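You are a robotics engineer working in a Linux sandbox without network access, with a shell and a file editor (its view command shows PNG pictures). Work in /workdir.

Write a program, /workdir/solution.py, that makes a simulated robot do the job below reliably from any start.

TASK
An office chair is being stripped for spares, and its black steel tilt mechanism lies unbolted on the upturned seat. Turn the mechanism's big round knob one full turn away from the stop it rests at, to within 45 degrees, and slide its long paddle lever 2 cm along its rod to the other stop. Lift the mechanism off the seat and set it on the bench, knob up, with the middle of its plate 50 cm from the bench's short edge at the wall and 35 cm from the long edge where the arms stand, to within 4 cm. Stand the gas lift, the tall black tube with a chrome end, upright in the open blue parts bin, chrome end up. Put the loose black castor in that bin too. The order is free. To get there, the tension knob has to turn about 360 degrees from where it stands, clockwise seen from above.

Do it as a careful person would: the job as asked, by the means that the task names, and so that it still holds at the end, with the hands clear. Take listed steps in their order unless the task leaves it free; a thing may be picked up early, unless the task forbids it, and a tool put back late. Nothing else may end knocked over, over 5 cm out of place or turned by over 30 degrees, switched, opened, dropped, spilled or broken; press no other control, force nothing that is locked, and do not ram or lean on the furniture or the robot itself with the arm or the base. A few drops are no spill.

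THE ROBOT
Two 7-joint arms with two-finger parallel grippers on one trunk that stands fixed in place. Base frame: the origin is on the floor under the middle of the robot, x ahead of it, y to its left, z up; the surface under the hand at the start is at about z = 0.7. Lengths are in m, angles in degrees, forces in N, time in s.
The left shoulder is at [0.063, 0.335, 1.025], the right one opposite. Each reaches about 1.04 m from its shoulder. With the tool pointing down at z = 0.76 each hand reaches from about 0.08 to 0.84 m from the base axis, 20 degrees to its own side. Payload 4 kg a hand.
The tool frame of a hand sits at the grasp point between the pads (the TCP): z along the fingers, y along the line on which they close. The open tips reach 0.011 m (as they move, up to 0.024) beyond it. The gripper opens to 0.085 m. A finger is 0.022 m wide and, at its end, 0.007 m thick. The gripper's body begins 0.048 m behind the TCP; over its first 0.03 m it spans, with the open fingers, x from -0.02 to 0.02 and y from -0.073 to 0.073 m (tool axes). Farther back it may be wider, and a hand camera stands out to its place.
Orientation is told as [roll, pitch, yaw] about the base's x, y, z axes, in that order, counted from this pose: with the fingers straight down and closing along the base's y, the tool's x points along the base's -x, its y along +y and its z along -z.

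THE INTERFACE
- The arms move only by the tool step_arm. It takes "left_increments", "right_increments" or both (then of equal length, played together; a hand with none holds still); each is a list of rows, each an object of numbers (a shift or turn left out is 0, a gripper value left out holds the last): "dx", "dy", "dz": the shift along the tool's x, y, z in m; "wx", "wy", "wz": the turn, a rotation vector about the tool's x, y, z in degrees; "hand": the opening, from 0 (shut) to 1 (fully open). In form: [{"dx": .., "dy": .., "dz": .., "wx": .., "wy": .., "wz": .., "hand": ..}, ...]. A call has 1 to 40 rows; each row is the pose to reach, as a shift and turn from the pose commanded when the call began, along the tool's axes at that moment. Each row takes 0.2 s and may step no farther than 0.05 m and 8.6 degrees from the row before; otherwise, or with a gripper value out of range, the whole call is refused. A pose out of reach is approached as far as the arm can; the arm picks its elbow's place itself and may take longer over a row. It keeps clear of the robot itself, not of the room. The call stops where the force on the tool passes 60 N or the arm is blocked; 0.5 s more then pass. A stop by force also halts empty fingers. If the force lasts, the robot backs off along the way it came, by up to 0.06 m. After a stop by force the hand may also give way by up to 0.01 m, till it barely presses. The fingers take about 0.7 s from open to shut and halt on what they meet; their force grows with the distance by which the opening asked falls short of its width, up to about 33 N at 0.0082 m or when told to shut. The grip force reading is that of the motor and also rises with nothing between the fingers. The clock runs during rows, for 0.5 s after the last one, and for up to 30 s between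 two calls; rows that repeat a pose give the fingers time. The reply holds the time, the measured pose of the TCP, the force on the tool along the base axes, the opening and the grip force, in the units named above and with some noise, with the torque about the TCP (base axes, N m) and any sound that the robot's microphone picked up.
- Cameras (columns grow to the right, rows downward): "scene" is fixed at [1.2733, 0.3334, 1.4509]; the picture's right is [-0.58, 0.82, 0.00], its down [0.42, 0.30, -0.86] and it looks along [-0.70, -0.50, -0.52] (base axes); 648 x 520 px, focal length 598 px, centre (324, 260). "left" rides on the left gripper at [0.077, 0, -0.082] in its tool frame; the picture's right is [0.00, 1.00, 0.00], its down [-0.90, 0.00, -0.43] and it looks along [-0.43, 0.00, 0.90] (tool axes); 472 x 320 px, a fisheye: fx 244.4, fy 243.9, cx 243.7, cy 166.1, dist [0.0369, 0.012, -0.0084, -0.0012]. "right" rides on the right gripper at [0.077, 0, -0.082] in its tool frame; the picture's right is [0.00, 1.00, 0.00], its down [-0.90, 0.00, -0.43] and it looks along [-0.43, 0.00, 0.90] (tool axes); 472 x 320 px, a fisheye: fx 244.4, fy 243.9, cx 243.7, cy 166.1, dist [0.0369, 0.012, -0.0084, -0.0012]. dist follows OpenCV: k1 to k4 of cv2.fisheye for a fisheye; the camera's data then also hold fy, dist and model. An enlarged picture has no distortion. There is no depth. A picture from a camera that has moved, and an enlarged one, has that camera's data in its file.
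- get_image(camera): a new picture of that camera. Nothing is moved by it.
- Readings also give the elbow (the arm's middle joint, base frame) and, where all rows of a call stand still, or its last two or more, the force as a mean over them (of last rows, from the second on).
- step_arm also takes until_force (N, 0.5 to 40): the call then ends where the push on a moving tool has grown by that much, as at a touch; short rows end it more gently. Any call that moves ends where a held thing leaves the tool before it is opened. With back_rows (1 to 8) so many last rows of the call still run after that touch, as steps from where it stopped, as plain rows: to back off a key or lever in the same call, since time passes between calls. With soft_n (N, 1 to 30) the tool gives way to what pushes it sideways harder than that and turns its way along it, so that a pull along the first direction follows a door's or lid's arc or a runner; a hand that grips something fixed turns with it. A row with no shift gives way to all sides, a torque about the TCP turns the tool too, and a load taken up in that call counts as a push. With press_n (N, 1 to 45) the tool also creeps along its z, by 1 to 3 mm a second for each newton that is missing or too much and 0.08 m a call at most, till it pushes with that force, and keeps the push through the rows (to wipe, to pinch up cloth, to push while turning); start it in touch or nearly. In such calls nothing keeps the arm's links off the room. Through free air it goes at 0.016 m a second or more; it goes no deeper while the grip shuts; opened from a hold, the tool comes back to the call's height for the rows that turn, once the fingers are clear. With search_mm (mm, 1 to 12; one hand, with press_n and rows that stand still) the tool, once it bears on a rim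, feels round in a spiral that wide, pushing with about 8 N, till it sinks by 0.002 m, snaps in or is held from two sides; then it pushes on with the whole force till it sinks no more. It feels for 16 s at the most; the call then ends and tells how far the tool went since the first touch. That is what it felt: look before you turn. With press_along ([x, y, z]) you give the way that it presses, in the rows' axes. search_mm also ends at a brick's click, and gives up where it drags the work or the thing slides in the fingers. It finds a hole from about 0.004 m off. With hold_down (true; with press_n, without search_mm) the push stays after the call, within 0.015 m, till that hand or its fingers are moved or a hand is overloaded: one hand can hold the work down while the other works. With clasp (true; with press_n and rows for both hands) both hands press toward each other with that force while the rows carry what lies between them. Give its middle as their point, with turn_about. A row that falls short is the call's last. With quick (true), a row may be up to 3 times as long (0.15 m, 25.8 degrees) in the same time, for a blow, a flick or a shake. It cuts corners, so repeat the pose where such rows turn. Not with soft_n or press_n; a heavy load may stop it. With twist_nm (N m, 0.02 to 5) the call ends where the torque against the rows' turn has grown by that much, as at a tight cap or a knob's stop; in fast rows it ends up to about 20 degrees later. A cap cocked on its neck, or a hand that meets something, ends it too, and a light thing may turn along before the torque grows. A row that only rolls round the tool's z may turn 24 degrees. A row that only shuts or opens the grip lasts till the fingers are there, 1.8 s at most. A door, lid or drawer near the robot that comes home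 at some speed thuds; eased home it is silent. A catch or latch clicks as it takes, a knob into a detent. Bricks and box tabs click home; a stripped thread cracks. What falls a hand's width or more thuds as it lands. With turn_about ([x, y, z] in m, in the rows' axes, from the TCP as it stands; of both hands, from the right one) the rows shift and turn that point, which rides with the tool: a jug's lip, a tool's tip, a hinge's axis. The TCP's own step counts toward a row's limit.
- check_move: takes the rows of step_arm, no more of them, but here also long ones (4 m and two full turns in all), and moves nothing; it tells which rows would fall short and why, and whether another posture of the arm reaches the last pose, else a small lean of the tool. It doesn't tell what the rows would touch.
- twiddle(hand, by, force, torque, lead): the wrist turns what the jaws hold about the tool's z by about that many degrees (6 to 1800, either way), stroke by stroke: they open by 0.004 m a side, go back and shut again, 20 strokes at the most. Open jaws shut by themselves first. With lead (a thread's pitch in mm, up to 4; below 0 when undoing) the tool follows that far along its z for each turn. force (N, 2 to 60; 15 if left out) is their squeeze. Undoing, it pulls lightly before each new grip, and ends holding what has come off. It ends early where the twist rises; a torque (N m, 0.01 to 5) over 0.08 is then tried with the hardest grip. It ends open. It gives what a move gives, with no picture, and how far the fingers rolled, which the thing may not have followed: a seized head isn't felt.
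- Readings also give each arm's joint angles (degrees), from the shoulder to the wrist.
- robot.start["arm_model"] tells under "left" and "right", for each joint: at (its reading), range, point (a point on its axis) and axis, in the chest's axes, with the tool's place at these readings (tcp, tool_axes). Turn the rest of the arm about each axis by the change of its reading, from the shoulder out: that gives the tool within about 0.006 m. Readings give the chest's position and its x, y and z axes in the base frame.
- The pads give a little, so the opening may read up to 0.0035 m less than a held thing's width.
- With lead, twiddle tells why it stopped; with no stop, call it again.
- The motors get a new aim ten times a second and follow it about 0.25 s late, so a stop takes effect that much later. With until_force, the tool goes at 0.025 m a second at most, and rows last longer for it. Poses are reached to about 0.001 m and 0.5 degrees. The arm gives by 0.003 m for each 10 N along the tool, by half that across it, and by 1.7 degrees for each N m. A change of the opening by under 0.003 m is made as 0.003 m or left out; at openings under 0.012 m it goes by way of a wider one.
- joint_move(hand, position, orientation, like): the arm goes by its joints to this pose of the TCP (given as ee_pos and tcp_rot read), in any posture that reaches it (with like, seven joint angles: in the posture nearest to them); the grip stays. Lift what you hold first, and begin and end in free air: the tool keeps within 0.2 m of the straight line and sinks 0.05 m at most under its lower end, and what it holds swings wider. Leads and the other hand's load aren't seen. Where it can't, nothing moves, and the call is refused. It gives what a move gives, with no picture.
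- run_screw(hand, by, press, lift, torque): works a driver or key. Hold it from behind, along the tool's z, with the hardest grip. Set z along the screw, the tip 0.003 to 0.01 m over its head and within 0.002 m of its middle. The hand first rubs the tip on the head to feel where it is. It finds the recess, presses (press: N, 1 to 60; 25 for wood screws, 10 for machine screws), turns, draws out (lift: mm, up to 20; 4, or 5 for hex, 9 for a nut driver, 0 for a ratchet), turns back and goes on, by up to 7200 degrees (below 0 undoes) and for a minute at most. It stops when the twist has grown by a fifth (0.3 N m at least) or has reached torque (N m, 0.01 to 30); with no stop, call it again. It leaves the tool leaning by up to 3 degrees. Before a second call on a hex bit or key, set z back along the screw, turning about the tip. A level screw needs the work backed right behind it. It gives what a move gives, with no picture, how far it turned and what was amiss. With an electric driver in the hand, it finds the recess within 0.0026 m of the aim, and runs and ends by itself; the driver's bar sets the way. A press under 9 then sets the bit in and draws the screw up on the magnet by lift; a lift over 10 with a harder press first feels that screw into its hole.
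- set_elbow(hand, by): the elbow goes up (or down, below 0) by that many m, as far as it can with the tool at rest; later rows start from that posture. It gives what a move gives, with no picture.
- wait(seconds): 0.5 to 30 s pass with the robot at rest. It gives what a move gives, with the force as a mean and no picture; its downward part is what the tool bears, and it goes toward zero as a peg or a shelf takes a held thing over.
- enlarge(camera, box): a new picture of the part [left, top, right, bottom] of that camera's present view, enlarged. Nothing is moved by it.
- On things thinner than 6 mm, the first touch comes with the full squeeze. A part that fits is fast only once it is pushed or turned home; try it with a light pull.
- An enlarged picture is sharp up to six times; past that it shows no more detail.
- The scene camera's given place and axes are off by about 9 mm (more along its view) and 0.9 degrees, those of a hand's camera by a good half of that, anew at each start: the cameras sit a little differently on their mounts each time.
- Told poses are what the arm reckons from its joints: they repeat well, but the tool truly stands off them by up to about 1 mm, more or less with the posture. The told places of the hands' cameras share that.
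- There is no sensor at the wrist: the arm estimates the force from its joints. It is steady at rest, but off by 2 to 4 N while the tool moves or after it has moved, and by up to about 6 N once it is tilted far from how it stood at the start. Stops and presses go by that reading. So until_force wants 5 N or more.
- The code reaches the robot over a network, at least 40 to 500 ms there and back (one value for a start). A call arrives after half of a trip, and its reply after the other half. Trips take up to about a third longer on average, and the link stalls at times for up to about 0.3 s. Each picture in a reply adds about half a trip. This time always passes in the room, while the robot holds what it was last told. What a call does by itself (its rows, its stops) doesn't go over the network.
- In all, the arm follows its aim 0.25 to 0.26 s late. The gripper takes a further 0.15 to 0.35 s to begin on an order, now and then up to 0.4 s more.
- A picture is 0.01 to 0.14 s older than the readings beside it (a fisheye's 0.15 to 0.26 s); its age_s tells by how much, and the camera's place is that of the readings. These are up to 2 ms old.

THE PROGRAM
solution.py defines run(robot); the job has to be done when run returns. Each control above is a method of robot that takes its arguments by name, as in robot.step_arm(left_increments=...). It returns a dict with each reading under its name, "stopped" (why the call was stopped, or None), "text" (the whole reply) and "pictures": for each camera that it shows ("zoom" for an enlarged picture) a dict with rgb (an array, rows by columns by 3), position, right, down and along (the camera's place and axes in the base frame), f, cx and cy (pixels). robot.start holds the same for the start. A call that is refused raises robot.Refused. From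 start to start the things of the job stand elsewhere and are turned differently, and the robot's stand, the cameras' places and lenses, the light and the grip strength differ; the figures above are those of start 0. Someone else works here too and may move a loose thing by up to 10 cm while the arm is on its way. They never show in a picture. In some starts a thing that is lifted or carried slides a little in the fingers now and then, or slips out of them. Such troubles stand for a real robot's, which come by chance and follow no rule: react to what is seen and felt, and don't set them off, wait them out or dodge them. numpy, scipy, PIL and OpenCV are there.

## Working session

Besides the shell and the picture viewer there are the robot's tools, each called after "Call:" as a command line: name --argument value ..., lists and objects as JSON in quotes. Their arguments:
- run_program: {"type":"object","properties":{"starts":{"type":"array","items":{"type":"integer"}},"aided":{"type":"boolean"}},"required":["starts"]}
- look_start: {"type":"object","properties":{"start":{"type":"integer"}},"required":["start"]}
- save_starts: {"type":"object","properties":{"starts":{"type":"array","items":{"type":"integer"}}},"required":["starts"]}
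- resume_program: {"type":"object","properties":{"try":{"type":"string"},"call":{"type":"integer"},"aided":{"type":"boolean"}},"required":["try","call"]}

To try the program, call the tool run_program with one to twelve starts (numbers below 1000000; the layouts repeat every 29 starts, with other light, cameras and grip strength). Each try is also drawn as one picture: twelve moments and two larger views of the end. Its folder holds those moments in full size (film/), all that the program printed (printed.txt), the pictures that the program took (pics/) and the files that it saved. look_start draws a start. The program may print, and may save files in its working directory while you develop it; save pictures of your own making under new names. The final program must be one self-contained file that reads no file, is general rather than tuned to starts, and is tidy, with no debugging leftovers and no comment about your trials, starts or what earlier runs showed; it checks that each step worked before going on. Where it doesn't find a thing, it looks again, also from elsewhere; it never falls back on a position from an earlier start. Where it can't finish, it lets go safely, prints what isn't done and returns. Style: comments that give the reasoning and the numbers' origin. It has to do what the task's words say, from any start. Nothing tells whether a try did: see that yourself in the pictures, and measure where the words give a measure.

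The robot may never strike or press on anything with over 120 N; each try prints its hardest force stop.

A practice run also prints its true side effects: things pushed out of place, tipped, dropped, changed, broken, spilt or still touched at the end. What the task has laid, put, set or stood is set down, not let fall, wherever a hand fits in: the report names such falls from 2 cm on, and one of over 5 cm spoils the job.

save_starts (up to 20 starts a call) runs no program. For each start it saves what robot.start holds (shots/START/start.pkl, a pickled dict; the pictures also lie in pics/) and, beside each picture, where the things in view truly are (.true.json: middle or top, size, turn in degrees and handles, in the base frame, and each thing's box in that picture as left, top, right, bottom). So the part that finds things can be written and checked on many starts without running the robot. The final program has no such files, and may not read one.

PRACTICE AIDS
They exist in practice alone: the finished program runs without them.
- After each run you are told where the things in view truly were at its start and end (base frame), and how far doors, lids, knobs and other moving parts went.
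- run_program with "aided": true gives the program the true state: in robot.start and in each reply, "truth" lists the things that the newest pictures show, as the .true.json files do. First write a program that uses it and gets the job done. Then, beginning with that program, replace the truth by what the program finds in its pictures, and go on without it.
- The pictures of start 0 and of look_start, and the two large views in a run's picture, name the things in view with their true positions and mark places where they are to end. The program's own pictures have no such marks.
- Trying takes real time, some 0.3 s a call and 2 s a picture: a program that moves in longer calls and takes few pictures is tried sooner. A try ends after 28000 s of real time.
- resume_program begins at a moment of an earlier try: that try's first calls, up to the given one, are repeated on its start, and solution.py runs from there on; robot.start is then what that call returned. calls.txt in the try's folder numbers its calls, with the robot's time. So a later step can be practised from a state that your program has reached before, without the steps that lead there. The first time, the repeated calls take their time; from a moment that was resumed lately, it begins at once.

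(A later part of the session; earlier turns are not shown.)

```bash
cd /workdir && cat parts/p1_geom.py parts/p2_parts.py
```

```text
"""Strip an office chair for spares with two arms.

Order of work: castor into the bin, tilt mechanism onto the bench, lever, knob, gas lift into
the bin.  The gas lift goes last because, once it stands in the bin, it is in the way of the
hand that brings the castor and of the arm that swings the mechanism across.

Lengths are in m, angles in degrees, forces in N; places are in the robot's base frame.
"""
from collections import namedtuple
from contextlib import suppress
from functools import cache, partial
from itertools import product, zip_longest

import cv2
import numpy as np
from scipy import ndimage, optimize
from scipy.spatial import ConvexHull, distance
from scipy.spatial.transform import Rotation


class Trouble(Exception):
    """A step did not work; the caller looks again and has another go."""


class Refusal(Trouble):
    """The robot would not make a move; nothing has moved."""


class NoWay(Trouble):
    """A step can't be planned as things stand; after another step it may be."""


# ------------------------------------------------------------------------------- geometry

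UP = np.array([0.0, 0.0, 1.0])
TOOL_AT_ZERO = np.diag([-1.0, 1.0, -1.0])      # the tool's axes at roll = pitch = yaw = 0


def plane_turn(angle, i, j):
    """Rotation matrices (any leading shape) that turn axis i toward axis j."""
    a = np.radians(np.asarray(angle, float))
    R = np.zeros(a.shape + (3, 3)) + np.eye(3)
    R[..., i, i] = R[..., j, j] = np.cos(a)
    R[..., j, i] = np.sin(a)
    R[..., i, j] = -np.sin(a)
    return R


def rot_z(angle):
    return plane_turn(angle, 0, 1)


def rot_y(angle):
    return plane_turn(angle, 2, 0)


def wrap(angle, period=360.0):
    return (angle + period / 2) % period - period / 2


def bearing(v):
    v = np.asarray(v)
    return np.degrees(np.arctan2(v[..., 1], v[..., 0]))


def toward(angle):
    return rot_z(angle)[..., 0]


def unit(v):
    return v / np.linalg.norm(v, axis=-1, keepdims=True)


def apart(a, b):
    """Distance between two places, seen from above."""
    return np.hypot(a[0] - b[0], a[1] - b[1])


def at_height(p, z):
    return np.array([p[0], p[1], z])


def aim(heading, tilt=0.0):
    """Tool axes with the fingers leaning `tilt` from straight down toward `heading`.

    The jaws close level and across the heading; the camera is on the heading's side, which is
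    on top when the tool leans.
    """
    return rot_z(heading) @ rot_y(-tilt) @ rot_z(180) @ TOOL_AT_ZERO


class Pose(namedtuple("Pose", "p R")):
    """A place with axes."""

    def __call__(self, local):
        return np.asarray(local, float) @ self.R.T + self.p

    def local(self, points):
        return (np.asarray(points, float) - self.p) @ self.R

    def then(self, other):
        """The pose that is `other` in this one's axes."""
        return Pose(self(other.p), self.R @ other.R)

    def inverse(self):
        return Pose(-self.p @ self.R, self.R.T)

    def shifted(self, by):
        return Pose(self.p + by, self.R)

    def nudged(self, step):
        """Shifted by step[:3] and turned by the rotation vector step[3:] (base axes, rad)."""
        return Pose(self.p + step[:3], Rotation.from_rotvec(step[3:]).as_matrix() @ self.R)

    @property
    def yaw(self):
        return wrap(bearing(self.R[:, 1]) - 90)

    @property
    def tilt(self):
        return np.degrees(np.arccos(np.clip(self.R[2, 2], -1, 1)))

    @property
    def is_level(self):
        return self.tilt < 1


def level(p, yaw=0.0):
    return Pose(np.asarray(p, float), rot_z(yaw))


def tipped(pivot, direction, angle):
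    """The pose that leans by `angle` about a point, the side toward `direction` going down."""
    R = rot_z(direction) @ rot_y(angle) @ rot_z(-direction)
    return Pose(pivot - R @ pivot, R)


def outside(excess):
    """The distance from a box, given by how much each of its bounds is passed; below 0 inside."""
    return np.linalg.norm(np.maximum(excess, 0), axis=-1) + np.minimum(excess.max(-1), 0)


class Block(namedtuple("Block", "pose half top")):
    """An obstacle: an upright box of half-sizes `half` that reaches up to the height `top`."""

    def distance(self, points):
        aside = np.abs(self.pose.local(points)[..., :2]) - self.half
        return outside(np.concatenate([aside, points[..., 2:] - self.top], axis=-1))


# ------------------------------------------------------------------------------- the parts

BENCH = 0.70                # height of the bench top

# Each part has its own axes, with the origin under its middle and z up.
#   balls:  x, y, z, radius; they cover what may hit something while the part is carried
#   blocks: x, y, half x, half y, top; they cover it where it stands
#   pivot:  fallen aslant, it is righted about the point of its base this far downhill
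Part = namedtuple("Part", "name weight centre balls blocks pivot", defaults=(0.0,))

# The mechanism's y points from its socket to its knob; its lever sticks out toward -x.
KNOB = np.array([0.0, 0.055, 0.064])
PADDLE, PADDLE_YAW = np.array([-0.232, -0.043, 0.019]), 27.5
LEVER_TRAVEL = 0.02
MECHANISM = Part(
    "tilt mechanism", 14.0, np.array([-0.015, 0.005, 0.018]),
    np.array([[x, y, 0.0, 0.012] for x in (-0.08, 0, 0.08) for y in (-0.113, -0.04, 0.04, 0.113)]
             + [[x, y, 0.02, 0.02] for x, y in ((-0.13, -0.02), (-0.18, -0.025), (-0.22, -0.04), (-0.26, -0.053))]),
    [(0, 0, 0.087, 0.12, 0.004), (0, 0, 0.04, 0.09, 0.035), (0, 0.055, 0.028, 0.028, 0.085),
     (0, -0.037, 0.018, 0.018, 0.066), (-0.16, -0.04, 0.125, 0.03, 0.028)],
    pivot=-0.125)

# The bin's x points to its low front.  From some sides that looks much like its back with the
# lip, so both ends are given the room that the back needs.
BIN_FLOOR, BIN_RIM = 0.005, 0.125
BIN = Part("bin", 0.0, np.zeros(3), np.zeros((0, 4)),
           [(0, 0.072, 0.1175, 0.003, BIN_RIM), (0, -0.072, 0.1175, 0.003, BIN_RIM),
            (0.1115, 0, 0.006, 0.075, BIN_RIM), (-0.1115, 0, 0.006, 0.075, BIN_RIM)])

# The castor lies on the side of a wheel, with the axle on z and the stem along x.
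CASTOR_TOP = 0.054
CASTOR = Part("castor", 1.0, np.array([0.005, 0.0, 0.027]),
              np.array([[0.002, -0.002, 0.027, 0.033], [0.026, -0.022, 0.027, 0.011], [0.05, -0.022, 0.027, 0.007]]),
              [(0.002, -0.002, 0.031, 0.031, CASTOR_TOP), (0.04, -0.022, 0.016, 0.008, 0.036)])

# A light touch topples the gas lift or presses its valve: its blocks are 0.01 m oversize.
GAS_LIFT_TOP = 0.345
GAS_LIFT = Part("gas lift", 10.0, np.array([0.0, 0.0, 0.15]),
                np.array([[0, 0, z, 0.025] for z in np.linspace(0.015, 0.2, 6)]),
                [(0, 0, 0.034, 0.034, 0.226), (0, 0, 0.023, 0.023, 0.361)], pivot=0.025)
PARTS = (BIN, GAS_LIFT, CASTOR, MECHANISM)      # those that may hide others come first


def blocks_of(part, pose):
    frame, blocks = level([0, 0, 0], pose.yaw), []
    for x, y, half_x, half_y, top in part.blocks:
        corners = frame.local(pose(list(product((x - half_x, x + half_x), (y - half_y, y + half_y), (0, top)))))
        low, high = corners.min(0), corners.max(0)
        blocks.append(Block(frame.then(level((low + high) / 2)), (high - low)[:2] / 2, high[2]))
    return blocks


def righting(part, pose):
    """Poses, some 7 degrees apart, from a part's own to a level one.

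    The gas lift is raised on its foot; the mechanism is raised by its low edge, since its high
    one lies on something.
    """
    if pose.is_level:
        return [pose]
    direction = bearing(pose.R[:, 2])
    pivot = pose.p + part.pivot * (rot_z(direction) @ rot_y(pose.tilt))[:, 0]
    return [tipped(pivot, direction, -angle).then(pose) for angle in np.linspace(0, pose.tilt, int(pose.tilt / 7) + 2)]
```

```bash
cd /workdir && cat parts/p4c_eyes.py; cat /tmp/a.py
```

```text
# ------------------------------------------------------------------------------- finding things

SEAT_HEIGHT = 0.059
AS_TOLD = level([0, 0, 0])

# The ground plan: a grid over all that the arms reach in front of the robot.
CELL = 0.004
PLAN = np.stack(np.meshgrid(np.arange(0.1, 1.1, CELL), np.arange(-0.7, 1.0, CELL), BENCH, indexing="ij"), -1)[:, :, 0]


def square(half, step):
    """Level shifts that fill a square."""
    run = np.arange(-half, half + step / 2, step)
    return np.array([[x, y, 0] for x in run for y in run])


def blur(plan, size):
    return cv2.GaussianBlur(np.float32(plan), (0, 0), size / CELL)


class Colours:
    """A view's colours on the ground plan, cut at any height above the bench.

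    Blueness counts from the wooden bench's, which takes out the camera's colour cast: the black
    parts then come to about 0.17 and the bin to over 0.4.
    """

    def __init__(self, view):
        self.view = view
        self.blueness = view.logs @ np.float32([-0.5, -0.5, 1])
        middle = PLAN[(np.abs(PLAN[..., :2] - [0.55, 0.1]) < [0.25, 0.5]).all(-1)][::7]
        middle = middle[view.sees(middle)]
        # What stands on the bench is bluer than it, so the bench is among the least blue.
        self.blueness -= np.percentile(sample(self.blueness, view.project(middle)), 30) if len(middle) else 0

    def at(self, image, height):
        return sample(image * self.view.clear, self.view.project(PLAN + height * UP))

    def black(self, height):
        blueness = self.at(self.blueness, height)
        return (blueness > 0.08) * np.where(blueness < 0.4, 1.0, 0.3)

    def blue_patch(self):
        return blur(self.at(self.blueness, BIN_RIM / 2) > 0.4, 0.05)

    def black_patch(self):
        return blur(self.black(SEAT_HEIGHT), 0.07)

    def black_column(self):
        return blur(np.mean([self.black(height) for height in np.linspace(0.02, 0.2, 5)], 0), 0.012)

    def bench_corner(self):
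        """High where the bench ends both toward the robot and to the left, with the wall beyond."""
        x, y = CELL * np.mgrid[-70:71, -70:71]
        inward = np.minimum(x, -y)
        return cv2.filter2D(np.float32(self.at(self.blueness, 0) > 0.07), -1, -np.sign(inward) * (np.abs(inward) < 0.03),
                            borderType=cv2.BORDER_CONSTANT)

    def white_ring(self):
        radius = CELL * np.hypot(*np.mgrid[-8:9, -8:9])
        ring, beside = np.abs(radius - 0.024) < 0.003, (radius < 0.018) | (np.abs(radius - 0.031) < 0.002)
        light = self.at(self.view.rgb.mean(2), CASTOR_TOP)
        return cv2.filter2D(light, -1, ring / ring.sum() - beside / beside.sum())


# How to search for a part.  hint: a map that is high where it may be; the `spots` best places on
# it are searched `within` so far, at turns `turn` apart and on supports of these `heights`.
# least: the score from which a fit is believed.  tilts: how it may lean after a fall.
Search = namedtuple("Search", "hint spots within turn heights least tilts", defaults=((),))
SEARCHES = {BIN.name: Search(Colours.blue_patch, 1, 0.06, 6, [0], 0.3),
            CASTOR.name: Search(Colours.white_ring, 3, 0.012, 12, [0], 0.45),
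            GAS_LIFT.name: Search(Colours.black_column, 100, 0.03, 360, [0], 0.4, np.linspace(13, 90, 12)),
            MECHANISM.name: Search(Colours.black_patch, 48, 0.036, 5, [SEAT_HEIGHT, 0], 0.35, [17])}
STANDING = [0.02, 0.02, 0.002, 0.005, 0.005, 0.2]      # the give of a thing on a known support
FALLEN = [0.02, 0.02, 0.003, 0.1, 0.1, 0.1]


def peaks(hint, count, spacing):
    """The highest places on a map, each more than `spacing` from the others along x or y."""
    hint, spots, reach = hint.copy(), [], int(spacing / CELL)
    floor = max(0.25 * hint.max(), 0)
    while len(spots) < count and hint.max() > floor:
        i, j = np.unravel_index(hint.argmax(), hint.shape)
        spots.append(PLAN[i, j])
        hint[max(i - reach + 1, 0):i + reach, max(j - reach + 1, 0):j + reach] = floor
    return spots


def moved(a, b, shift=0.012, turn=8):
    """Whether two sightings differ by more than a grasp or a set-down forgives."""
    return apart(a.p, b.p) > shift or np.trace(a.R.T @ b.R) < 1 + 2 * np.cos(np.radians(turn))


def settled(part, pose):
    """A fitted pose without the fit's noise.  Leaning under 7 degrees, a part would right itself."""
    if pose.tilt < 7:
        support = min(BENCH + np.array(SEARCHES[part.name].heights), key=lambda z: abs(z - pose.p[2]))
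        return level(at_height(pose.p, support), pose.yaw * (part is not GAS_LIFT))
    # The gas lift is round: its x is taken to point the way that it leans.
    return Pose(pose.p, rot_z(bearing(pose.R[:, 2])) @ rot_y(min(pose.tilt, 90))) if part is GAS_LIFT else pose


def fallen_poses(part, spot):
    """How a part may have come to rest over a spot: level, or leaning with one edge on the bench."""
    search = SEARCHES[part.name]
    poses = [level(at_height(spot, BENCH + height)) for height in search.heights]
    for tilt in search.tilts:
        rise = abs(part.pivot) * np.sin(np.radians(tilt))
        directions = np.linspace(0, 360, int(np.sin(np.radians(tilt)) * 60), endpoint=False)     # 6 degrees apart
        poses += [Pose(at_height(spot, BENCH + rise), tipped(spot, direction, tilt).R) for direction in directions]
    return poses


def merit(match):
    """Of two equally good fits, the one that more of the picture speaks for is the better."""
    return match.score * np.sqrt(match.pieces)


def best_fit(view, shape, spots, within, turn, before):
    """The best Match round some spots (poses): a scan at all turns, then a fit of the most promising.

    Things mostly stay put, so the pose `before` is tried too, and wins a near tie.
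    """
    poses = [Pose(spot.p, rot_z(yaw) @ spot.R) for spot in spots for yaw in np.arange(0, 360, turn)]
    picked = []
    for match in scan(view, shape, poses, square(within, min(0.006, within / 4)), 0.003):
        if len(picked) < 8 and all(moved(match.pose, other, turn=20) for other in picked):
            picked.append(match.pose)
    matches = [fit(view, shape, pose, STANDING if pose.is_level else FALLEN, 0.005)
               for pose in picked + ([before] if before else [])]
    return max(matches, key=lambda match: merit(match) * (1.03 if before and not moved(match.pose, before) else 1))


class Eyes:
    """The two hand cameras, and what they last showed of the parts."""

    def __init__(self, link, arms):
        self.link, self.arms = link, arms
        self.mounts = {arm: self.find_mount(arm, link.readings["pictures"][arm.side]) for arm in arms}
        self.where = {}             # part's name -> its pose
        self.dropped = set()        # names of the parts that may not stand level
        self.slide = 0.0            # how far the lever is out

    @staticmethod
    def find_mount(arm, picture):
        """A camera sits some 5 mm off its told place; where it shows its own pads tells how."""
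        view, tool = View(picture, AS_TOLD), arm.pose
        shifts = np.vstack([square(0.0128, 0.0016) + depth * UP for depth in np.arange(-0.02, 0.021, 0.002)])
        rough, = scan(view, PADS_SHAPE, [tool], shifts @ view.camera.R.T, 0.001)
        pads = fit(view, PADS_SHAPE, rough.pose, [0.006] * 3 + [0.005] * 3, 0.002)
        if pads.score < 0.35:
            return AS_TOLD
        return view.camera.inverse().then(tool).then(pads.pose.inverse()).then(view.camera)

    def shape(self, part):
        if part is MECHANISM:
            return mechanism_shape(round(self.slide, 3))
        return {BIN.name: BIN_SHAPE, CASTOR.name: CASTOR_SHAPE, GAS_LIFT.name: GAS_LIFT_SHAPE}[part.name]

    def view(self, arm, box=None):
        """A new picture from an open hand, whole or a box of it enlarged, with the robot blotted out."""
        if box is None:
            picture = self.link.call("get_image", camera=arm.side)["pictures"][arm.side]
        else:
            picture = self.link.call("enlarge", camera=arm.side, box=box)["pictures"]["zoom"]
        view = View(picture, self.mounts[arm])
        for solid in GRIPPER_SOLIDS:
            view.blot(arm.pose((solid[:, None] + solid).reshape(-1, 3) / 2))
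        centres, radii = arm.other.balls(arm.other.joints, arm.other.load)
        for centre, radius in zip(centres[0], radii):
            if view.camera.local(centre)[2] > radius:
                view.blot(centre + circle(radius) @ view.camera.R.T)
        return view

    def enlarged(self, arm, view, shape, pose):
        """A closer view of a thing, unless it fills the picture already."""
        uv = view.project(pose(shape.points))
        middle, half = (uv.min(0) + uv.max(0)) / 2, max(np.ptp(uv, axis=0).max() / 2 + 10, 40)   # 6 times at most
        box = np.clip([middle - half, middle + half], 0, view.clear.shape[::-1]).astype(int)
        return self.view(arm, box.ravel().tolist()) if half < 120 and (box[1] - box[0]).min() > 20 else view

    def views(self, arms):
        self.link.call("wait", seconds=0.5)         # a picture is up to 0.26 s older than its readings
        return {arm: self.view(arm) for arm in arms}

    def searches(self, part, view, anywhere):
        """Where to search for a part, the likeliest first, as (spots, how far round them).

        Even where it was last seen, a part has to beat the other spots: half of its edges may
        well fit there after someone has shifted it.
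        """
        search, before = SEARCHES[part.name], self.where.get(part.name)
        if not anywhere:
            return [([before.shifted(shift) for shift in square(0.08, 0.08)], 0.042)]
        spots = [level(spot + height * UP) for spot in peaks(search.hint(Colours(view)), search.spots, 2 * search.within)
                 for height in search.heights]
        spots = [before] + spots if before else spots
        batch = 5 * search.turn             # some 1800 poses at a time
        stages = [(spots[first:first + batch], search.within) for first in range(0, len(spots), batch)]
        return [(fallen_poses(part, before.p), 0.15)] + stages if before and part.name in self.dropped else stages

    def find(self, part, views, anywhere=True):
        """Look for a part, anywhere or within 0.12 m of its place, and note its pose; False if it doesn't show."""
        search, shape, before = SEARCHES[part.name], self.shape(part), self.where.get(part.name)
        others = [(self.shape(other), self.where[other.name]) for other in (BIN, GAS_LIFT)
                  if other is not part and other.name in self.where]
        for view in views.values():
            view.blockers = others
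        for stage in zip_longest(*(self.searches(part, view, anywhere) for view in views.values())):
            rough = [(best_fit(view, shape, *area, search.turn, before), arm, view)
                     for (arm, view), area in zip(views.items(), stage) if area]
            # The nearer camera sees more of a part's top, and its own errors count for less.
            rough.sort(key=lambda found: -merit(found[0]) / np.linalg.norm(found[2].camera.p - found[0].pose.p))
            for match, arm, whole in rough:
                if match.score < 0.7 * search.least:
                    continue
                view = self.enlarged(arm, whole, shape, match.pose)
                view.blockers = others
                match = best_fit(view, shape, [settled(part, match.pose)], 0.012, search.turn, before)
                if match.score >= search.least and match.seen >= (0.4 if anywhere else 0.15):
                    self.where[part.name] = settled(part, match.pose)
                    if self.where[part.name].is_level:
                        self.dropped.discard(part.name)
                    if part is MECHANISM and match.seen > 0.5:
                        self.read_lever(view, match.pose)
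                    return True
        return False

    def read_lever(self, view, pose):
        shifts = np.array([[-out, y, 0] for out in np.arange(-0.003, 0.0235, 0.001) for y in np.arange(-3, 4) / 1000])
        rough, = scan(view, PADDLE_SHAPE, [pose], shifts @ pose.R.T, 0.001)
        paddle = fit(view, PADDLE_SHAPE, rough.pose, [0.003, 0.003, 0, 0, 0, 0], 0.0015)
        if paddle.score > 0.35 and paddle.seen > 0.7:
            out = -pose.local(paddle.pose.p)[0]
            # The reading is good to about 0.005 m, and the lever is most likely at one of its stops.
            self.slide = 0.0 if out < 0.007 else LEVER_TRAVEL if out > LEVER_TRAVEL - 0.007 else out

    @staticmethod
    def bench_corner(view, near=None):
        """The bench's corner at the wall and the robot, with x across the bench; or None."""
        spots = [near.p] if near else peaks(Colours(view).bench_corner(), 1, CELL)
        if spots:
            rough = scan(view, BENCH_SHAPE, [level(spots[0], yaw) for yaw in range(-12, 13)], square(0.02, 0.004), 0.003)
            match = fit(view, BENCH_SHAPE, rough[0].pose, [0.02, 0.02, 0, 0, 0, 0.05], 0.006)
            if match.score > 0.3:
                return match.pose
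        return None

    def clutter(self, views, corner):
        """All else that lies on the bench, the seat too: what no view shows in the bench's colour."""
        seen, bare = np.zeros((2,) + PLAN.shape[:2], bool)
        for view in views:
            colours = Colours(view)
            for part in PARTS:
                for solid in self.shape(part).solids if part.name in self.where else []:
                    view.blot((self.where[part.name](solid)[:, None] + circle(0.012)).reshape(-1, 3))
            clear = colours.at(np.ones_like(view.clear), SEAT_HEIGHT / 2) > 0.99
            seen |= clear
            bare |= clear & (np.abs(colours.at(cv2.blur(colours.blueness, (3, 3)), SEAT_HEIGHT / 2)) < 0.09)
        inside = (np.abs(corner.local(PLAN)[..., :2] * [1, -1] - BENCH_SIZE / 2) < BENCH_SIZE / 2 - 0.04).all(-1)
        patches, count = ndimage.label(ndimage.binary_opening(seen & inside & ~bare, np.ones((3, 3))))
        covered = np.zeros(patches.shape, np.uint8)
        for patch in range(1, count + 1):
            cells = np.argwhere(patches == patch)
            if len(cells) * CELL ** 2 > 0.02 ** 2:      # its hull, since fingers and parts hide some of it
                cv2.fillConvexPoly(covered, cv2.convexHull(np.int32(cells[:, ::-1])), 1)
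        return Clutter(CELL * (ndimage.distance_transform_edt(1 - covered) - ndimage.distance_transform_edt(covered)),
                       BENCH + SEAT_HEIGHT)


class Clutter(namedtuple("Clutter", "aside top")):
    """An obstacle of any outline, given as the distance to it on the ground plan."""

    def distance(self, points):
        cells = np.clip(((points[..., :2] - PLAN[0, 0, :2]) / CELL).round().astype(int), 0, np.array(self.aside.shape) - 1)
        return outside(np.stack([self.aside[cells[..., 0], cells[..., 1]], points[..., 2] - self.top], -1))
from after import *
def picks(view,shape,spots,within,turn):
    poses=[Pose(s.p,rot_z(y)@s.R) for s in spots for y in np.arange(0,360,turn)]; picked=[]
    for m in scan(view,shape,poses,square(within,min(0.006,within/4)),0.003):
        if len(picked)<8 and all(moved(m.pose,o,turn=20) for o in picked): picked.append(m.pose)
    return [fit(view,shape,p,STANDING if p.is_level else FALLEN,0.005) for p in picked]
rng=np.random.default_rng(0); R={}
for n in map(int,sys.argv[2:]):
    V,T=afters(f'018_start{n}')['bin_gas_lift']; t=full_pose(T,'gas'); part=GAS_LIFT; sh=GAS_LIFT_SHAPE
    for v in V: v.blockers=[(BIN_SHAPE,tpose(T,'bin'))]
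    spot=at_height((t.p if n!=69 else np.array([.35,-.33,0]))+rng.uniform(-.05,.05,3),BENCH)
    C=[]
    for v in V:
        C+=picks(v,sh,[level(spot+s) for s in square(.12,.06)],0.03,360)+picks(v,sh,fallen_poses(part,spot)[1:],0.15,360)
    rows=[]
    for c in C:
        ms=[fit(v,sh,scan(v,sh,[c.pose],square(.012,.003),.003)[0].pose,STANDING,.005) for v in V]
        rows.append((sum((m.score-.3)*m.pieces for m in ms),c.pose.tilt,np.linalg.norm(c.pose([0,0,.15])-t([0,0,.15]))*1000,np.degrees(np.arccos(min(1,c.pose.R[:,2]@t.R[:,2]))),[(round(m.score,2),m.pieces) for m in ms]))
    rows.sort(key=lambda r:-r[0]); good=[r for r in rows if r[2]<25 and r[3]<8]; bad=[r for r in rows if not(r[2]<25 and r[3]<8)]
    f=lambda r:f'ev {r[0]:.0f} t{r[1]:.0f} off {r[2]:.0f} {r[3]:.0f}deg {[(float(a),int(b)) for a,b in r[4]]}'
    print(n,f't{t.tilt:.0f}','GOOD',good and f(good[0]),'BAD',f(bad[0]),f(bad[1]),flush=True)
```

```bash
cd /workdir && cat parts/p3_arm.py
```

```text
# ------------------------------------------------------------------------------- the arms

UPPER_ARM, FOREARM, HAND = 0.4208, 0.3143, 0.3095     # joint 2 - joint 4 - joint 6 - TCP (arm_model)
JOINT_SIGNS = {"left": np.array([-1, 1, 1, 1, 1, 1, 1]), "right": np.array([1, 1, -1, 1, -1, 1, -1])}
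FULL_OPENING = 0.085

# The arm's own masses (kg) and where they sit: shares of the upper arm, of the forearm and of
# the hand.  They are the data sheet's for this make of arm and gripper.
LINK_MASSES = np.array([[1.164, 0.24, 0, 0], [1.164, 0.78, 0, 0], [0.93, 1, 0.24, 0],
                        [0.678, 1, 0.87, 0], [0.678, 1, 1, 0.15], [0.5, 1, 1, 0.44],
                        [1.1, 1, 1, 0.69]])
# Joint 2 is rated 39 N m, of which these masses and a load may take 36 before it stalls.  The
# 4 kg payload therefore holds near the body only: at arm's length 1.4 kg is all it bears.
SHOULDER_STALL = 36.2

# Balls (x, y, z, radius in tool axes) that cover wrist, gripper, fingers and cameras.
HAND_BALLS = np.array([[0, 0, -0.31, 0.06], [0, 0, -0.25, 0.05], [0, 0, -0.19, 0.045],
                       [0, 0, -0.145, 0.043], [0, 0, -0.1, 0.042], [0, 0, -0.07, 0.023],
                       [0.045, 0, -0.15, 0.035], [0.081, 0, -0.092, 0.021],
                       [0, 0.053, -0.07, 0.02], [0, -0.053, -0.07, 0.02],
                       [0, 0.052, -0.03, 0.016], [0, -0.052, -0.03, 0.016],
                       [0, 0.045, 0.0, 0.013], [0, -0.045, 0.0, 0.013]])
# Balls along upper arm and forearm (shares of each, radius); the elbow's two housings lie side by side.
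LINK_RADIUS = 0.052
LINK_BALLS = np.array([[s, 0, LINK_RADIUS] for s in np.linspace(0.15, 0.76, 6)]
                      + [[0.88, 0, 0.062], [1, 0, 0.072], [1, 0.15, 0.062]]
                      + [[1, s, LINK_RADIUS] for s in np.linspace(0.33, 0.85, 4)])
LEAST_ROOM = 0.01           # arm poses and found places are each good to some 5 mm

Load = namedtuple("Load", "weight centre balls")       # what a hand carries, in tool axes
Route = namedtuple("Route", "poses postures cost")     # cost: that of its most strained posture
NO_LOAD = Load(0.0, np.zeros(3), np.zeros((0, 4)))


class Link:
    """The connection to the robot; it keeps the newest readings."""

    def __init__(self, robot):
        self.robot = robot
        self.readings = dict(robot.start)

    def call(self, control, **arguments):
        try:
            reply = getattr(self.robot, control)(**arguments)
        except self.robot.Refused as refusal:
            raise Refusal(f"{control} was refused: {refusal}") from refusal
        self.readings.update(reply)
        return reply


class Arm:
    """One arm: its readings, its moves and a model to plan its postures with.

    `obstacles` is a function that gives the Blocks to keep clear of.
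    """

    def __init__(self, link, side, obstacles):
        self.link, self.side, self.obstacles = link, side, obstacles
        model = link.readings["arm_model"][side]
        first, second = np.array(model["point"][:2]) + link.readings["chest position"]
        self.shoulder = at_height(first, second[2])
        self.limits = np.array(model["range"]) + [6, -6]      # spare for the model's error
        self.signs = JOINT_SIGNS[side]
        self.other = None
        self.target = self.pose         # rows count from the commanded pose, not the measured
        self.load = NO_LOAD
        self.dice = np.random.default_rng(0)

    def reading(self, name):
        return np.array(self.link.readings[f"{self.side}_{name}"], float)

    @property
    def pose(self):
        turn = Rotation.from_euler("xyz", self.reading("tcp_rot"), degrees=True)
        return Pose(self.reading("ee_pos"), turn.as_matrix() @ TOOL_AT_ZERO)

    @property
    def joints(self):
        return self.reading("joint angles")

    @property
    def opening(self):
        return float(self.reading("grip_width"))

    # -- the model: a ball joint at shoulder and wrist (true to about 0.012 m at the elbow)

    def chain(self, q):
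        """Upper arm, forearm and hand as vectors (n, 3, 3), and the tool's axes, for joints q."""
        a = (np.atleast_2d(q) * self.signs).T
        upper = rot_z(a[0]) @ rot_y(a[1])
        fore = upper @ rot_z(a[2]) @ rot_y(a[3])
        tool = fore @ rot_z(a[4]) @ rot_y(a[5]) @ rot_z(a[6] + 180)
        return np.stack([UPPER_ARM * upper[..., 2], FOREARM * fore[..., 2], HAND * tool[..., 2]], 1), tool

    def postures(self, pose):
        """All joint angles that give this pose, with the elbow swung round in steps of 7.5."""
        span = pose.p - HAND * pose.R[:, 2] - self.shoulder
        length = np.linalg.norm(span)
        if not 0.25 < length < UPPER_ARM + FOREARM - 0.008:
            return np.zeros((0, 7))
        axis = span / length
        along = (UPPER_ARM ** 2 - FOREARM ** 2 + length ** 2) / (2 * length)
        above = unit(UP - axis[2] * axis)
        swing = np.radians(np.arange(-120, 121, 7.5))[:, None]
        elbow = along * axis + np.sqrt(UPPER_ARM ** 2 - along ** 2) * (
            np.cos(swing) * above + np.sin(swing) * np.cross(above, axis))
        frame, angles = np.eye(3), []
        for direction in (unit(elbow), unit(span - elbow), pose.R[:, 2] + 0 * elbow):
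            seen = (direction[:, None] @ frame)[:, 0]
            angles += [bearing(seen), np.degrees(np.arccos(np.clip(seen[:, 2], -1, 1)))]
            frame = frame @ rot_z(angles[-2]) @ rot_y(angles[-1])
        q = np.stack(angles + [bearing(-pose.R[:, 0] @ frame)], 1)
        # The wrist can also bend the other way, with the joints beside it turned half round.
        q = np.vstack([q, q * [1, 1, 1, 1, 1, -1, 1] + [0, 0, 0, 0, 180, 0, 180]])
        q = wrap(q * self.signs)
        return q[((q > self.limits[:, 0]) & (q < self.limits[:, 1])).all(1)]

    def balls(self, q, load):
        """Centres (n, k, 3) and radii (k) of the balls that cover the arm and its load."""
        links, tool = self.chain(q)
        hand = np.vstack([HAND_BALLS, load.balls])
        tips = links.sum(1)[:, None] + hand[:, :3] @ tool.transpose(0, 2, 1)
        centres = self.shoulder + np.concatenate([LINK_BALLS[:, :2] @ links[:, :2], tips], 1)
        return centres, np.r_[LINK_BALLS[:, 2], hand[:, 3]]

    def room(self, q, load):
        """The least gap between arm or load and the obstacles, the other arm or its own upper part."""
        centres, radii = self.balls(q, load)
        gap = np.min([block.distance(centres) for block in self.obstacles()], 0)
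        others, other_radii = self.other.balls(self.other.joints, self.other.load)
        between = distance.cdist(centres.reshape(-1, 3), others[0]) - other_radii
        # The robot refuses moves that bring its own parts close, hence 0.03 m more between them.
        gap = np.minimum(gap, between.min(1).reshape(gap.shape) - 0.03)
        column = Block(level(self.shoulder), np.zeros(2), self.shoulder[2]).distance(centres[:, 10:])
        upper = np.linalg.norm(centres[:, 10:] - centres[:, 2:3], axis=-1)
        gap[:, 10:] = np.minimum(gap[:, 10:], np.minimum(column, upper) - LINK_RADIUS - 0.03)
        return (gap - radii).min(1)

    def shoulder_torque(self, q, load):
        """Gravity's torque on joint 2.  It falls when the elbow swings sideways, since only the
        reach in the upper arm's own direction counts; joint 3 takes the rest."""
        links, tool = self.chain(q)
        moment = 9.81 * (LINK_MASSES[:, 0] @ LINK_MASSES[:, 1:]) @ links
        moment = moment + load.weight * (links.sum(1) + tool @ load.centre)
        return np.abs((moment * toward(np.atleast_2d(q)[:, 0] * self.signs[0])).sum(1))

    def strain(self, q, load):
        """How bad each posture is: near obstacles, heavy on joint 2 or low at the elbow."""
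        if not len(q):
            return np.zeros(0)
        room, torque = self.room(q, load), self.shoulder_torque(q, load)
        elbow = self.chain(q)[0][:, 0, 2]
        cost = (np.maximum(0.06 - room, 0) / 0.02) ** 2 + np.maximum(torque - 32, 0) ** 2 + 3 * (UPPER_ARM - elbow)
        return np.where((room > LEAST_ROOM) & (torque < SHOULDER_STALL + 1), cost, np.inf)

    def remoteness(self, q):
        return (((q - self.joints) / 90) ** 2).sum(-1)

    def least_strain(self, pose, load):
        return self.strain(self.postures(pose), load).min(initial=np.inf)

    def jumps(self, first, last):
        """The joints' changes; with the wrist nearly straight, joints 5 and 7 undo each other."""
        jump = (last - first) * self.signs
        bend = np.radians(np.maximum(np.abs(first[..., 5]), np.abs(last[..., 5])))
        jump[..., 6] += jump[..., 4] * np.cos(bend)
        jump[..., 4] *= np.sqrt(np.maximum(np.sin(bend), 0.2))
        return np.abs(jump)

    def route(self, poses, loads, first=None):
        """The best Route through closely spaced poses, or None; `first` is a posture to lead on from."""
        stages = [] if first is None else [(first[None], [0.0], None)]
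        total = np.zeros(1)
        for pose, load in zip(poses, loads):
            q = self.postures(pose)
            strain = self.strain(q, load)
            q, strain = q[np.isfinite(strain)], strain[np.isfinite(strain)]
            cost, origin = strain, None
            if len(q) and stages:
                jump = self.jumps(stages[-1][0], q[:, None])
                ways = total + np.where(jump.max(-1) < 45, ((jump / 25) ** 2).sum(-1), np.inf)
                origin, cost = ways.argmin(1), cost + ways.min(1)
            elif len(q):
                cost = cost + self.remoteness(q)
            if not np.isfinite(cost).any():
                return None
            stages.append((q, strain, origin))
            total = cost
        index, postures, worst = total.argmin(), [], 0.0
        for q, strain, origin in reversed(stages):
            postures.append(q[index])
            worst = max(worst, strain[index])
            index = None if origin is None else origin[index]
        return Route(poses, postures[::-1][-len(poses):], worst)

    def clear_between(self, first, last):
        """For pairs of postures: whether the arm is free while all joints run evenly between."""
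        first, last = np.broadcast_arrays(np.atleast_2d(first), np.atleast_2d(last))
        share = np.linspace(0, 1, 17)[:, None, None]
        q = (first + share * (last - first)).reshape(-1, 7)
        room = self.room(q, self.load).reshape(17, -1)
        tool = self.chain(q)[0].sum(1).reshape(17, -1, 3)
        # Past 0.2 m of stray or 0.05 m of sag joint_move would pick some other way, unchecked.
        stray = np.linalg.norm(tool - tool[0] - share * (tool[-1] - tool[0]), axis=-1).max(0)
        sag = np.minimum(tool[0, :, 2], tool[-1, :, 2]) - tool[..., 2].min(0)
        wanted = np.minimum(0.03, np.minimum(room[0], room[-1]) - 0.003)
        return (room.min(0) > wanted) & (stray < 0.15) & (sag < 0.035)

    # -- moves

    def finish(self, reply, target):
        """Note what is commanded now; True if the move ran to its end."""
        reached = not reply["stopped"] and np.linalg.norm(self.pose.p - target.p) < 0.025
        self.target = target if reached else self.pose
        return reached

    def swing(self, pose, q):
        """Go by the joints to a pose, in the posture q."""
        angles = Rotation.from_matrix(pose.R @ TOOL_AT_ZERO).as_euler("xyz", degrees=True)
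        reply = self.link.call("joint_move", hand=self.side, position=pose.p.tolist(),
                               orientation=angles.tolist(), like=np.asarray(q).tolist())
        if not self.finish(reply, pose):
            raise Trouble(f"the {self.side} arm stopped short: {reply['stopped']}")

    def roll_of(self, q):
        return q[6] * self.signs[6]

    def roll(self, angle):
        """Turn the last joint alone; above 0 is clockwise, looking along the fingers."""
        self.swing(Pose(self.target.p, self.target.R @ rot_z(angle)), self.joints + np.eye(7)[6] * self.signs * angle)

    def stray(self, first, last, postures):
        """How far a swing keeps from the tool poses of some postures, in units of what is allowed."""
        links, tool = self.chain(np.linspace(first, last, 41))
        wanted_links, wanted_tool = self.chain(np.array(postures))
        miss = np.linalg.norm(links.sum(1)[:, None] - wanted_links.sum(1), axis=-1) / 0.006
        lean = np.linalg.norm(tool[:, None] - wanted_tool, axis=-2).max(-1) / np.radians(3)
        return np.maximum(miss, lean).min(0).max()

    def hop(self, pose, q):
        """Swing to a pose close by, in so many pieces that the tool keeps to the straight line."""
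        start, here = self.target, self.joints
        tips = self.chain(np.linspace(here, q, 3))[0].sum(1)
        pieces = int(np.ceil(np.sqrt(np.linalg.norm(tips[1] - (tips[0] + tips[2]) / 2) / 0.004)))
        step = np.r_[pose.p - start.p, Rotation.from_matrix(pose.R @ start.R.T).as_rotvec()]
        for share in np.arange(1, pieces) / pieces:
            self.swing(start.nudged(share * step), here + share * (q - here))
        self.swing(pose, q)

    def follow(self, poses, postures):
        """Go along a route in as few swings as keep the tool within 0.006 m and 3 degrees of it."""
        done, width = -1, self.opening
        while done < len(poses) - 1:
            here, reach = (self.joints if done < 0 else postures[done]), done + 1
            for last in range(done + 2, len(poses)):
                q = np.linspace(here, postures[last], 21)
                worst = self.shoulder_torque(np.array(postures[done + 1:last + 1]), self.load).max()
                if (self.stray(here, postures[last], postures[done + 1:last]) > 1
                        or self.room(q, self.load._replace(balls=NO_LOAD.balls)).min() < LEAST_ROOM
                        or self.shoulder_torque(q[2:], self.load).max() > max(worst, SHOULDER_STALL - 2)):
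                    break
                reach = last
            (self.hop if reach == done + 1 else self.swing)(poses[reach], postures[reach])
            # Pads give some 0.002 m more when only their edges still hold a part.
            if self.opening < width - 0.001:
                raise Trouble(f"what the {self.side} hand holds is sliding out")
            done = reach

    def close_in(self, poses, postures):
        """Go along a route in short hops, feeling after each whether the fingers have met something.

        Rows would not do here: with the wrist nearly straight they throw the elbow about.
        """
        free = self.reading("contact_force")
        for pose, q in zip(poses, postures):
            self.hop(pose, q)
            if np.linalg.norm(self.reading("contact_force") - free) > 15:
                raise Trouble(f"the {self.side} hand met something on its way in")

    def easiest(self, pose, count):
        """The few postures for a pose that are least strained and nearest to the present one."""
        q = self.postures(pose)
        cost = self.strain(q, self.load) + self.remoteness(q)
        return q[[i for i in np.argsort(cost)[:count] if np.isfinite(cost[i])]]

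    def travel(self, pose, posture=None):
        """Go through free air to a pose: directly, or else by way of one or two other postures."""
        goals = self.easiest(pose, 8) if posture is None else np.atleast_2d(posture)
        if not len(goals):
            raise Trouble(f"the {self.side} arm has no free posture for {pose.p.round(2)}")
        for q in goals[self.clear_between(self.joints, goals)]:
            with suppress(Refusal):
                return self.swing(pose, q)
        for _ in range(4):
            with suppress(Refusal):
                for q in self.detour(self.joints, goals[0]):
                    links, tool = self.chain(q)
                    self.swing(Pose(self.shoulder + links[0].sum(0), tool[0]), q)
                return self.swing(pose, goals[0])
        raise Trouble(f"the {self.side} arm is refused every way to {pose.p.round(2)}")

    def detour(self, first, last):
        """Postures, drawn at random round the direct way, through which the way is free."""
        def length(a, b):
            return np.linalg.norm((a - b) * [2, 2, 1.5, 1.5, 1, 1, 0.5], axis=-1)

        for spread in (12, 25, 40):
            q = first + self.dice.random((700, 1)) * (last - first) + self.dice.normal(0, spread, (700, 7))
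            q = q[((q > self.limits[:, 0]) & (q < self.limits[:, 1])).all(1)]
            q = q[self.room(q, self.load) > 0.045]
            q = q[np.argsort(length(first, q) + length(q, last))[:150]]
            if not len(q):
                continue
            out, home = self.clear_between(first, q), self.clear_between(q, last)
            if (out & home).any():
                return [q[(out & home).argmax()]]
            pairs = np.array([(a, b) for a in q[out][:15] for b in q[home][:15]])
            if len(pairs):
                free = pairs[self.clear_between(pairs[:, 0], pairs[:, 1])]
                if len(free):
                    return free[(length(first, free[:, 0]) + length(*free.swapaxes(0, 1))
                                 + length(free[:, 1], last)).argmin()]
        raise Trouble(f"the {self.side} arm finds no free way")

    def line(self, pose, step=0.03, turn=6.0, **options):
        """Go straight to a pose, by so much a row; False if the move was stopped."""
        while True:
            start = self.target
            whole = np.r_[start.local(pose.p), Rotation.from_matrix(start.R.T @ pose.R).as_rotvec(degrees=True)]
            count = max(1, int(np.ceil(max(np.linalg.norm(whole[:3]) / step, np.linalg.norm(whole[3:]) / turn))))
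            rows = np.outer(np.arange(1, min(count, 40) + 1) / count, whole)      # 40 rows a call
            reply = self.link.call("step_arm", **options, **{
                f"{self.side}_increments": [dict(zip(("dx", "dy", "dz", "wx", "wy", "wz"), row))
                                            for row in rows.tolist()]})
            end = Pose(start(rows[-1, :3]), start.R @ Rotation.from_rotvec(rows[-1, 3:], degrees=True).as_matrix())
            if not self.finish(reply, end):
                return False
            if count <= 40:
                return True

    def go(self, pose, **options):
        """Like line, for a move that nothing should stop."""
        if not self.line(pose, **options):
            raise Trouble(f"the {self.side} arm stopped short: {self.link.readings['stopped']}")

    def grip(self, opening):
        rows = [{"hand": min(1.0, opening / FULL_OPENING)}]
        self.finish(self.link.call("step_arm", **{f"{self.side}_increments": rows}), self.target)
```

```bash
cd /workdir && sed -n 1,270p parts/p5_job.py
```

```text
# ------------------------------------------------------------------------------- the job

GOAL = [0.35, -0.50, 0.0]    # for the mechanism, from the bench's corner: the task's two measures
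HOVER = 0.11                # from here the camera sees the part and the fingers are clear of it
WAY_IN = 4                  # poses from the hover to the grasp
CLEARANCE = 0.03            # under a carried part
LANDING = 0.02              # the last stretch down is made by feel
ALMOST = 0.01 * UP          # ... so that a hand need only be clear this far above its place
MOST_SLIDE = 0.075          # a part that slides farther in the jaws is out of them
TRIES = 6                   # for each step
FLOOR_TOP = 3.0             # a height for blocks that nothing may pass over

# The robot's own stand: the beam that carries the arms and the post on it.
STAND = [Block(level([0, 0, 0]), np.array([0.18, 0.46]), 0.745),
         Block(level([-0.035, 0, 0]), np.array([0.03, 0.03]), FLOOR_TOP)]

# Where the hands go to look, 0.52 m over the bench: ahead, aside, turned inward.  At the first,
# where they also park, the two cameras take in the whole bench.
LOOKOUTS = [(0.36, 0.285, 0), (0.5, 0.2, 35), (0.36, 0.4, -35)]

# hold: the tool's pose in the part's axes; width: what the jaws then read; cost: how unwelcome;
# leans: the part's poses, in its level axes, from standing level to the way that it is carried.
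Grasp = namedtuple("Grasp", "hold width cost leans", defaults=([level([0, 0, 0])],))
# landing: from how high above its pose the part is lowered by feel.
Place = namedtuple("Place", "pose landing cost")
Plan = namedtuple("Plan", "arm grasp route place")


def hover_over(tool):
    """Up and back from a grasp, so that the open fingers leave the part cleanly."""
    return tool.shifted(HOVER * unit(UP - tool.R[:, 2]))


def way_in(tool):
    return [Pose(p, tool.R) for p in np.linspace(hover_over(tool).p, tool.p, WAY_IN)]


def as_load(part, hold, bulk=True):
    balls = np.c_[hold.local(part.balls[:, :3]), part.balls[:, 3]] if bulk else NO_LOAD.balls
    return Load(part.weight, hold.local(part.centre), balls)


class Job:
    def __init__(self, robot):
        self.link = Link(robot)
        self.arms = [Arm(self.link, side, self.obstacles) for side in ("left", "right")]
        self.left, self.right = self.arms
        self.left.other, self.right.other = self.right, self.left
        self.eyes = Eyes(self.link, self.arms)
        self.where = self.eyes.where
        self.fixed = STAND + [Block(level([0, 0, 0]), np.array([2.0, 2.0]), BENCH)]
        self.goal = None
        self.in_hand = None         # the part being worked on is no obstacle
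        self.at_work = None         # (arm, grasp), from the hover before a grasp to that after it
        self.castor_in_bin = None   # its pose in the bin's axes, once it has been put there
        self.knob_turned, self.knob_was_held = 0.0, False

    # -- knowing the bench

    def obstacles(self, but=None):
        return self.fixed + [block for part in PARTS
                             if part.name in self.where and part is not self.in_hand and part is not but
                             for block in blocks_of(part, self.where[part.name])]

    def at(self, part):
        if part.name not in self.where:
            raise Trouble(f"the {part.name} is nowhere to be seen")
        return self.where[part.name]

    def resting(self, part):
        return righting(part, self.at(part))[-1]

    def park(self, arm, lookout=LOOKOUTS[0]):
        ahead, aside, inward = lookout
        side = np.sign(arm.shoulder[1])
        pose = Pose(np.array([ahead, side * aside, BENCH + 0.52]), rot_z(-side * inward) @ TOOL_AT_ZERO)
        if np.linalg.norm(arm.target.p - pose.p) > 0.005:
            arm.travel(pose)

    def find(self, part, views):
        """Find a part anew.  A castor that the bin's walls hide is taken to lie as it was put."""
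        if part is CASTOR and self.castor_in_bin and BIN.name in self.where:
            self.where[part.name] = self.at(BIN).then(self.castor_in_bin)
            self.eyes.find(part, views)
            return True
        return self.eyes.find(part, views)

    def survey(self):
        """Find all parts anew, from more lookouts if need be; the first time, the bench too."""
        felt, missing, corner = self.where.get(MECHANISM.name), PARTS, None
        for lookout in LOOKOUTS:
            for arm in self.arms:
                self.park(arm, lookout)
            views = self.eyes.views(self.arms)
            missing = [part for part in missing if not self.find(part, views)]
            if self.goal is None:
                corner = corner or self.eyes.bench_corner(views[self.left])
            if not missing and (corner or self.goal is not None):
                break
        for part in missing:
            self.where.pop(part.name, None)
        if corner:
            self.learn_bench(corner, views.values())
        if self.knob_was_held and MECHANISM not in missing:
            # The knob went with the hand; what the plate has turned beyond that counts as well.
            self.knob_turned = max(0.0, self.knob_turned + wrap(self.at(MECHANISM).yaw - felt.yaw))
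        self.knob_was_held = False

    def learn_bench(self, corner, views):
        """Note wall, clutter and goal.  Seen aslant the corner may be 0.02 m off, hence a look from above it."""
        wall = Block(level(corner([0, 1.0, 0]), corner.yaw), np.array([2.0, 1.0]), FLOOR_TOP)
        self.fixed += [wall, self.eyes.clutter(views, corner)]
        self.goal = corner(GOAL)
        self.left.travel(Pose(corner([0.06, -0.2, 0.33]), rot_z(60) @ TOOL_AT_ZERO))
        closer = self.eyes.bench_corner(self.eyes.views([self.left])[self.left], near=corner)
        self.goal = (closer or corner)(GOAL)
        self.park(self.left)

    def has_moved(self, part, arm):
        """Whether the parked hand sees a part elsewhere.  From afar it may seem 0.015 m off, so
        the known pose is kept unless it is 0.02 m."""
        before = self.at(part)
        self.eyes.find(part, self.eyes.views([arm]))
        if not moved(before, self.at(part), shift=0.02):
            self.where[part.name] = before
        return self.at(part) is not before

    def stands(self, part):
        return part.name in self.where and self.at(part).is_level

    def in_bin(self, part):
        return (self.stands(part) and self.stands(BIN)
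                and (np.abs(self.at(BIN).local(self.at(part).p)[:2]) < [0.11, 0.07]).all())

    def gaps(self, centres, radii, but=None):
        """For each set of balls (n, k, 3): the least gap to what stands on the bench."""
        return np.min([(block.distance(np.asarray(centres)) - radii).min(-1)
                       for block in self.obstacles(but) if block.top > BENCH], 0)

    def part_gaps(self, part, poses):
        return self.gaps([pose(part.balls[:, :3]) for pose in poses], part.balls[:, 3], but=part)

    # -- planning a carry

    def carry_route(self, arm, part, grasp, place, first, bound):
        """The Route that takes a part to just above a Place, if it costs less than `bound`.

        The way runs up, round the shoulder and down, as low as it can: the lower, the less harm
        is done if the part slips.  Unless the part is held already, the way in comes before it.
        """
        hold, leans, goal = grasp.hold, grasp.leans, place.pose
        load, weight = as_load(part, hold), as_load(part, hold, bulk=False)
        held = arm.load is not NO_LOAD
        if held:
            now = arm.target.then(hold.inverse())
            lead, raised, start = [arm.target], [], level(now.p, now.yaw)
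        else:
            lead, raised, start = way_in(self.at(part).then(hold)), righting(part, self.at(part))[1:], self.resting(part)
        ends = np.array([start.p, goal.p]) - arm.shoulder
        reach, angle = np.hypot(ends[:, 0], ends[:, 1]), bearing(ends)
        sweep = angle[1] - angle[0]
        turn = sweep + wrap(goal.yaw - start.yaw - sweep)
        steps = int(max(apart(start.p, goal.p) / 0.035, abs(turn) / 10)) + 1
        low = goal.shifted(place.landing * UP)
        lowest = max(self.resting(part).p[2] + CLEARANCE, goal.p[2] + CLEARANCE, low.p[2])

        def column(pose, z):
            heights = np.linspace(pose.p[2], z, int(np.ceil(abs(z - pose.p[2]) / 0.035)) + 1)
            return [level(at_height(pose.p, height), pose.yaw) for height in heights[1:]]

        best = None
        for extra in np.arange(0, 0.16, 0.025):
            height, penalty = lowest + extra, 60 * extra
            if penalty >= (best.cost if best else bound):
                break
            across = [level(at_height(arm.shoulder + np.interp(s, [0, 1], reach) * toward(angle[0] + s * sweep),
                                      height), start.yaw + s * turn) for s in np.linspace(0, 1, steps + 1)[1:]]
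            # 0.015 m lower, for what the part may sag or slide in the fingers.
            if self.part_gaps(part, [pose.shifted(-0.015 * UP).then(leans[-1]) for pose in across]).min() < LEAST_ROOM:
                continue
            up = raised + [start.then(lean) for lean in leans[1:]]
            up += [pose.then(leans[-1]) for pose in column(start, height)]
            down = [pose.then(leans[-1]) for pose in column(across[-1], low.p[2])]
            down += [low.then(lean) for lean in leans[-2::-1]]
            by_feel = column(low, goal.p[2] + ALMOST[2])
            poses = up + [pose.then(leans[-1]) for pose in across] + down + by_feel
            loads = [weight] * len(lead + up) + [load] * len(across) + [weight] * len(down + by_feel)
            route = arm.route(lead + [pose.then(hold) for pose in poses], loads, first)
            if route and route.cost + penalty < (best.cost if best else bound):
                best = Route(route.poses[:-len(by_feel)], route.postures[:-len(by_feel)], route.cost + penalty)
        return best

    def plan_carry(self, part, places, picks, from_here):
        """The best Plan among some picks (arm, grasp) and the Places that go with each hold.

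        The strain at a way's two ends is quick to find and bounds its cost, so that only the
        promising ways need be worked out.
        """
        def strain(arm, grasp, pose):
            return arm.least_strain(pose.shifted(ALMOST).then(grasp.hold), as_load(part, grasp.hold, bulk=False))

        start = self.at(part)
        rated = [(0.0 if from_here else strain(arm, grasp, start), arm, grasp) for arm, grasp in picks]
        options = []
        for at_start, arm, grasp in sorted(rated, key=lambda pick: pick[0] + pick[2].cost)[:12]:
            for place in places(grasp.hold) if np.isfinite(at_start) else []:
                cost = place.cost + grasp.cost + abs(wrap(place.pose.yaw - start.yaw)) / 90
                options.append((cost + max(at_start, strain(arm, grasp, place.pose)), cost, arm, grasp, place))
        best, least = None, np.inf
        for count, (bound, cost, arm, grasp, place) in enumerate(sorted(options, key=lambda option: option[0])):
            if bound >= least or count > (25 if best else 150):
                break
            route = self.carry_route(arm, part, grasp, place, arm.joints if from_here else None, least - cost)
            if route:
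                best, least = Plan(arm, grasp, route, place), cost + route.cost
        if best is None:
            raise NoWay(f"there is no free way to carry the {part.name}")
        return best

    def plan_reach(self, part, picks, from_here, dislike=lambda arm, q: 0.0):
        """The Plan for the easiest of some picks, for work on a part where it stands."""
        options = []
        for arm, grasp in picks:
            route = arm.route(way_in(self.at(part).then(grasp.hold)), [NO_LOAD] * WAY_IN,
                              arm.joints if from_here else None)
            if route:
                cost = grasp.cost + route.cost + arm.remoteness(route.postures[0]) + dislike(arm, route.postures[-1])
                options.append((cost, Plan(arm, grasp, route, None)))
        if not options:
            raise NoWay(f"no hand can get at the {part.name}")
        return min(options, key=lambda option: option[0])[1]

    # -- taking and putting

    def take(self, part, grasps, planner):
        """Bring a hand over a part, following it if someone moves it meanwhile, and grip it.

        planner(picks, from_here) gives a Plan for the part as it is known; the last is returned.
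        """
        for _ in range(4):
            self.in_hand = part
            arm, grasp, route, _ = planner([(arm, grasp) for arm in self.arms for grasp in grasps], False)
            self.in_hand = None
            self.park(arm.other)
            arm.travel(route.poses[0], route.postures[0])
            before = self.at(part)
            if not self.eyes.find(part, self.eyes.views([arm]), anywhere=False):
                raise Trouble(f"the {part.name} is no longer where it was")
            if not moved(before, self.at(part)):
                break
        else:
            raise Trouble(f"the {part.name} does not stay put")
        self.in_hand = part
        plan = planner([(arm, grasp)], True)
        self.at_work = arm, grasp
        arm.close_in(plan.route.poses[:WAY_IN], plan.route.postures[:WAY_IN])
        arm.grip(0.0)
        self.check_hold()
        return plan

    def holds(self):
        arm, grasp = self.at_work
        return abs(arm.opening - grasp.width) < 0.008

    def check_hold(self):
        if not self.holds():
            raise Trouble(f"the {self.in_hand.name} is not in the jaws (they read {self.at_work[0].opening:.3f} m)")
```

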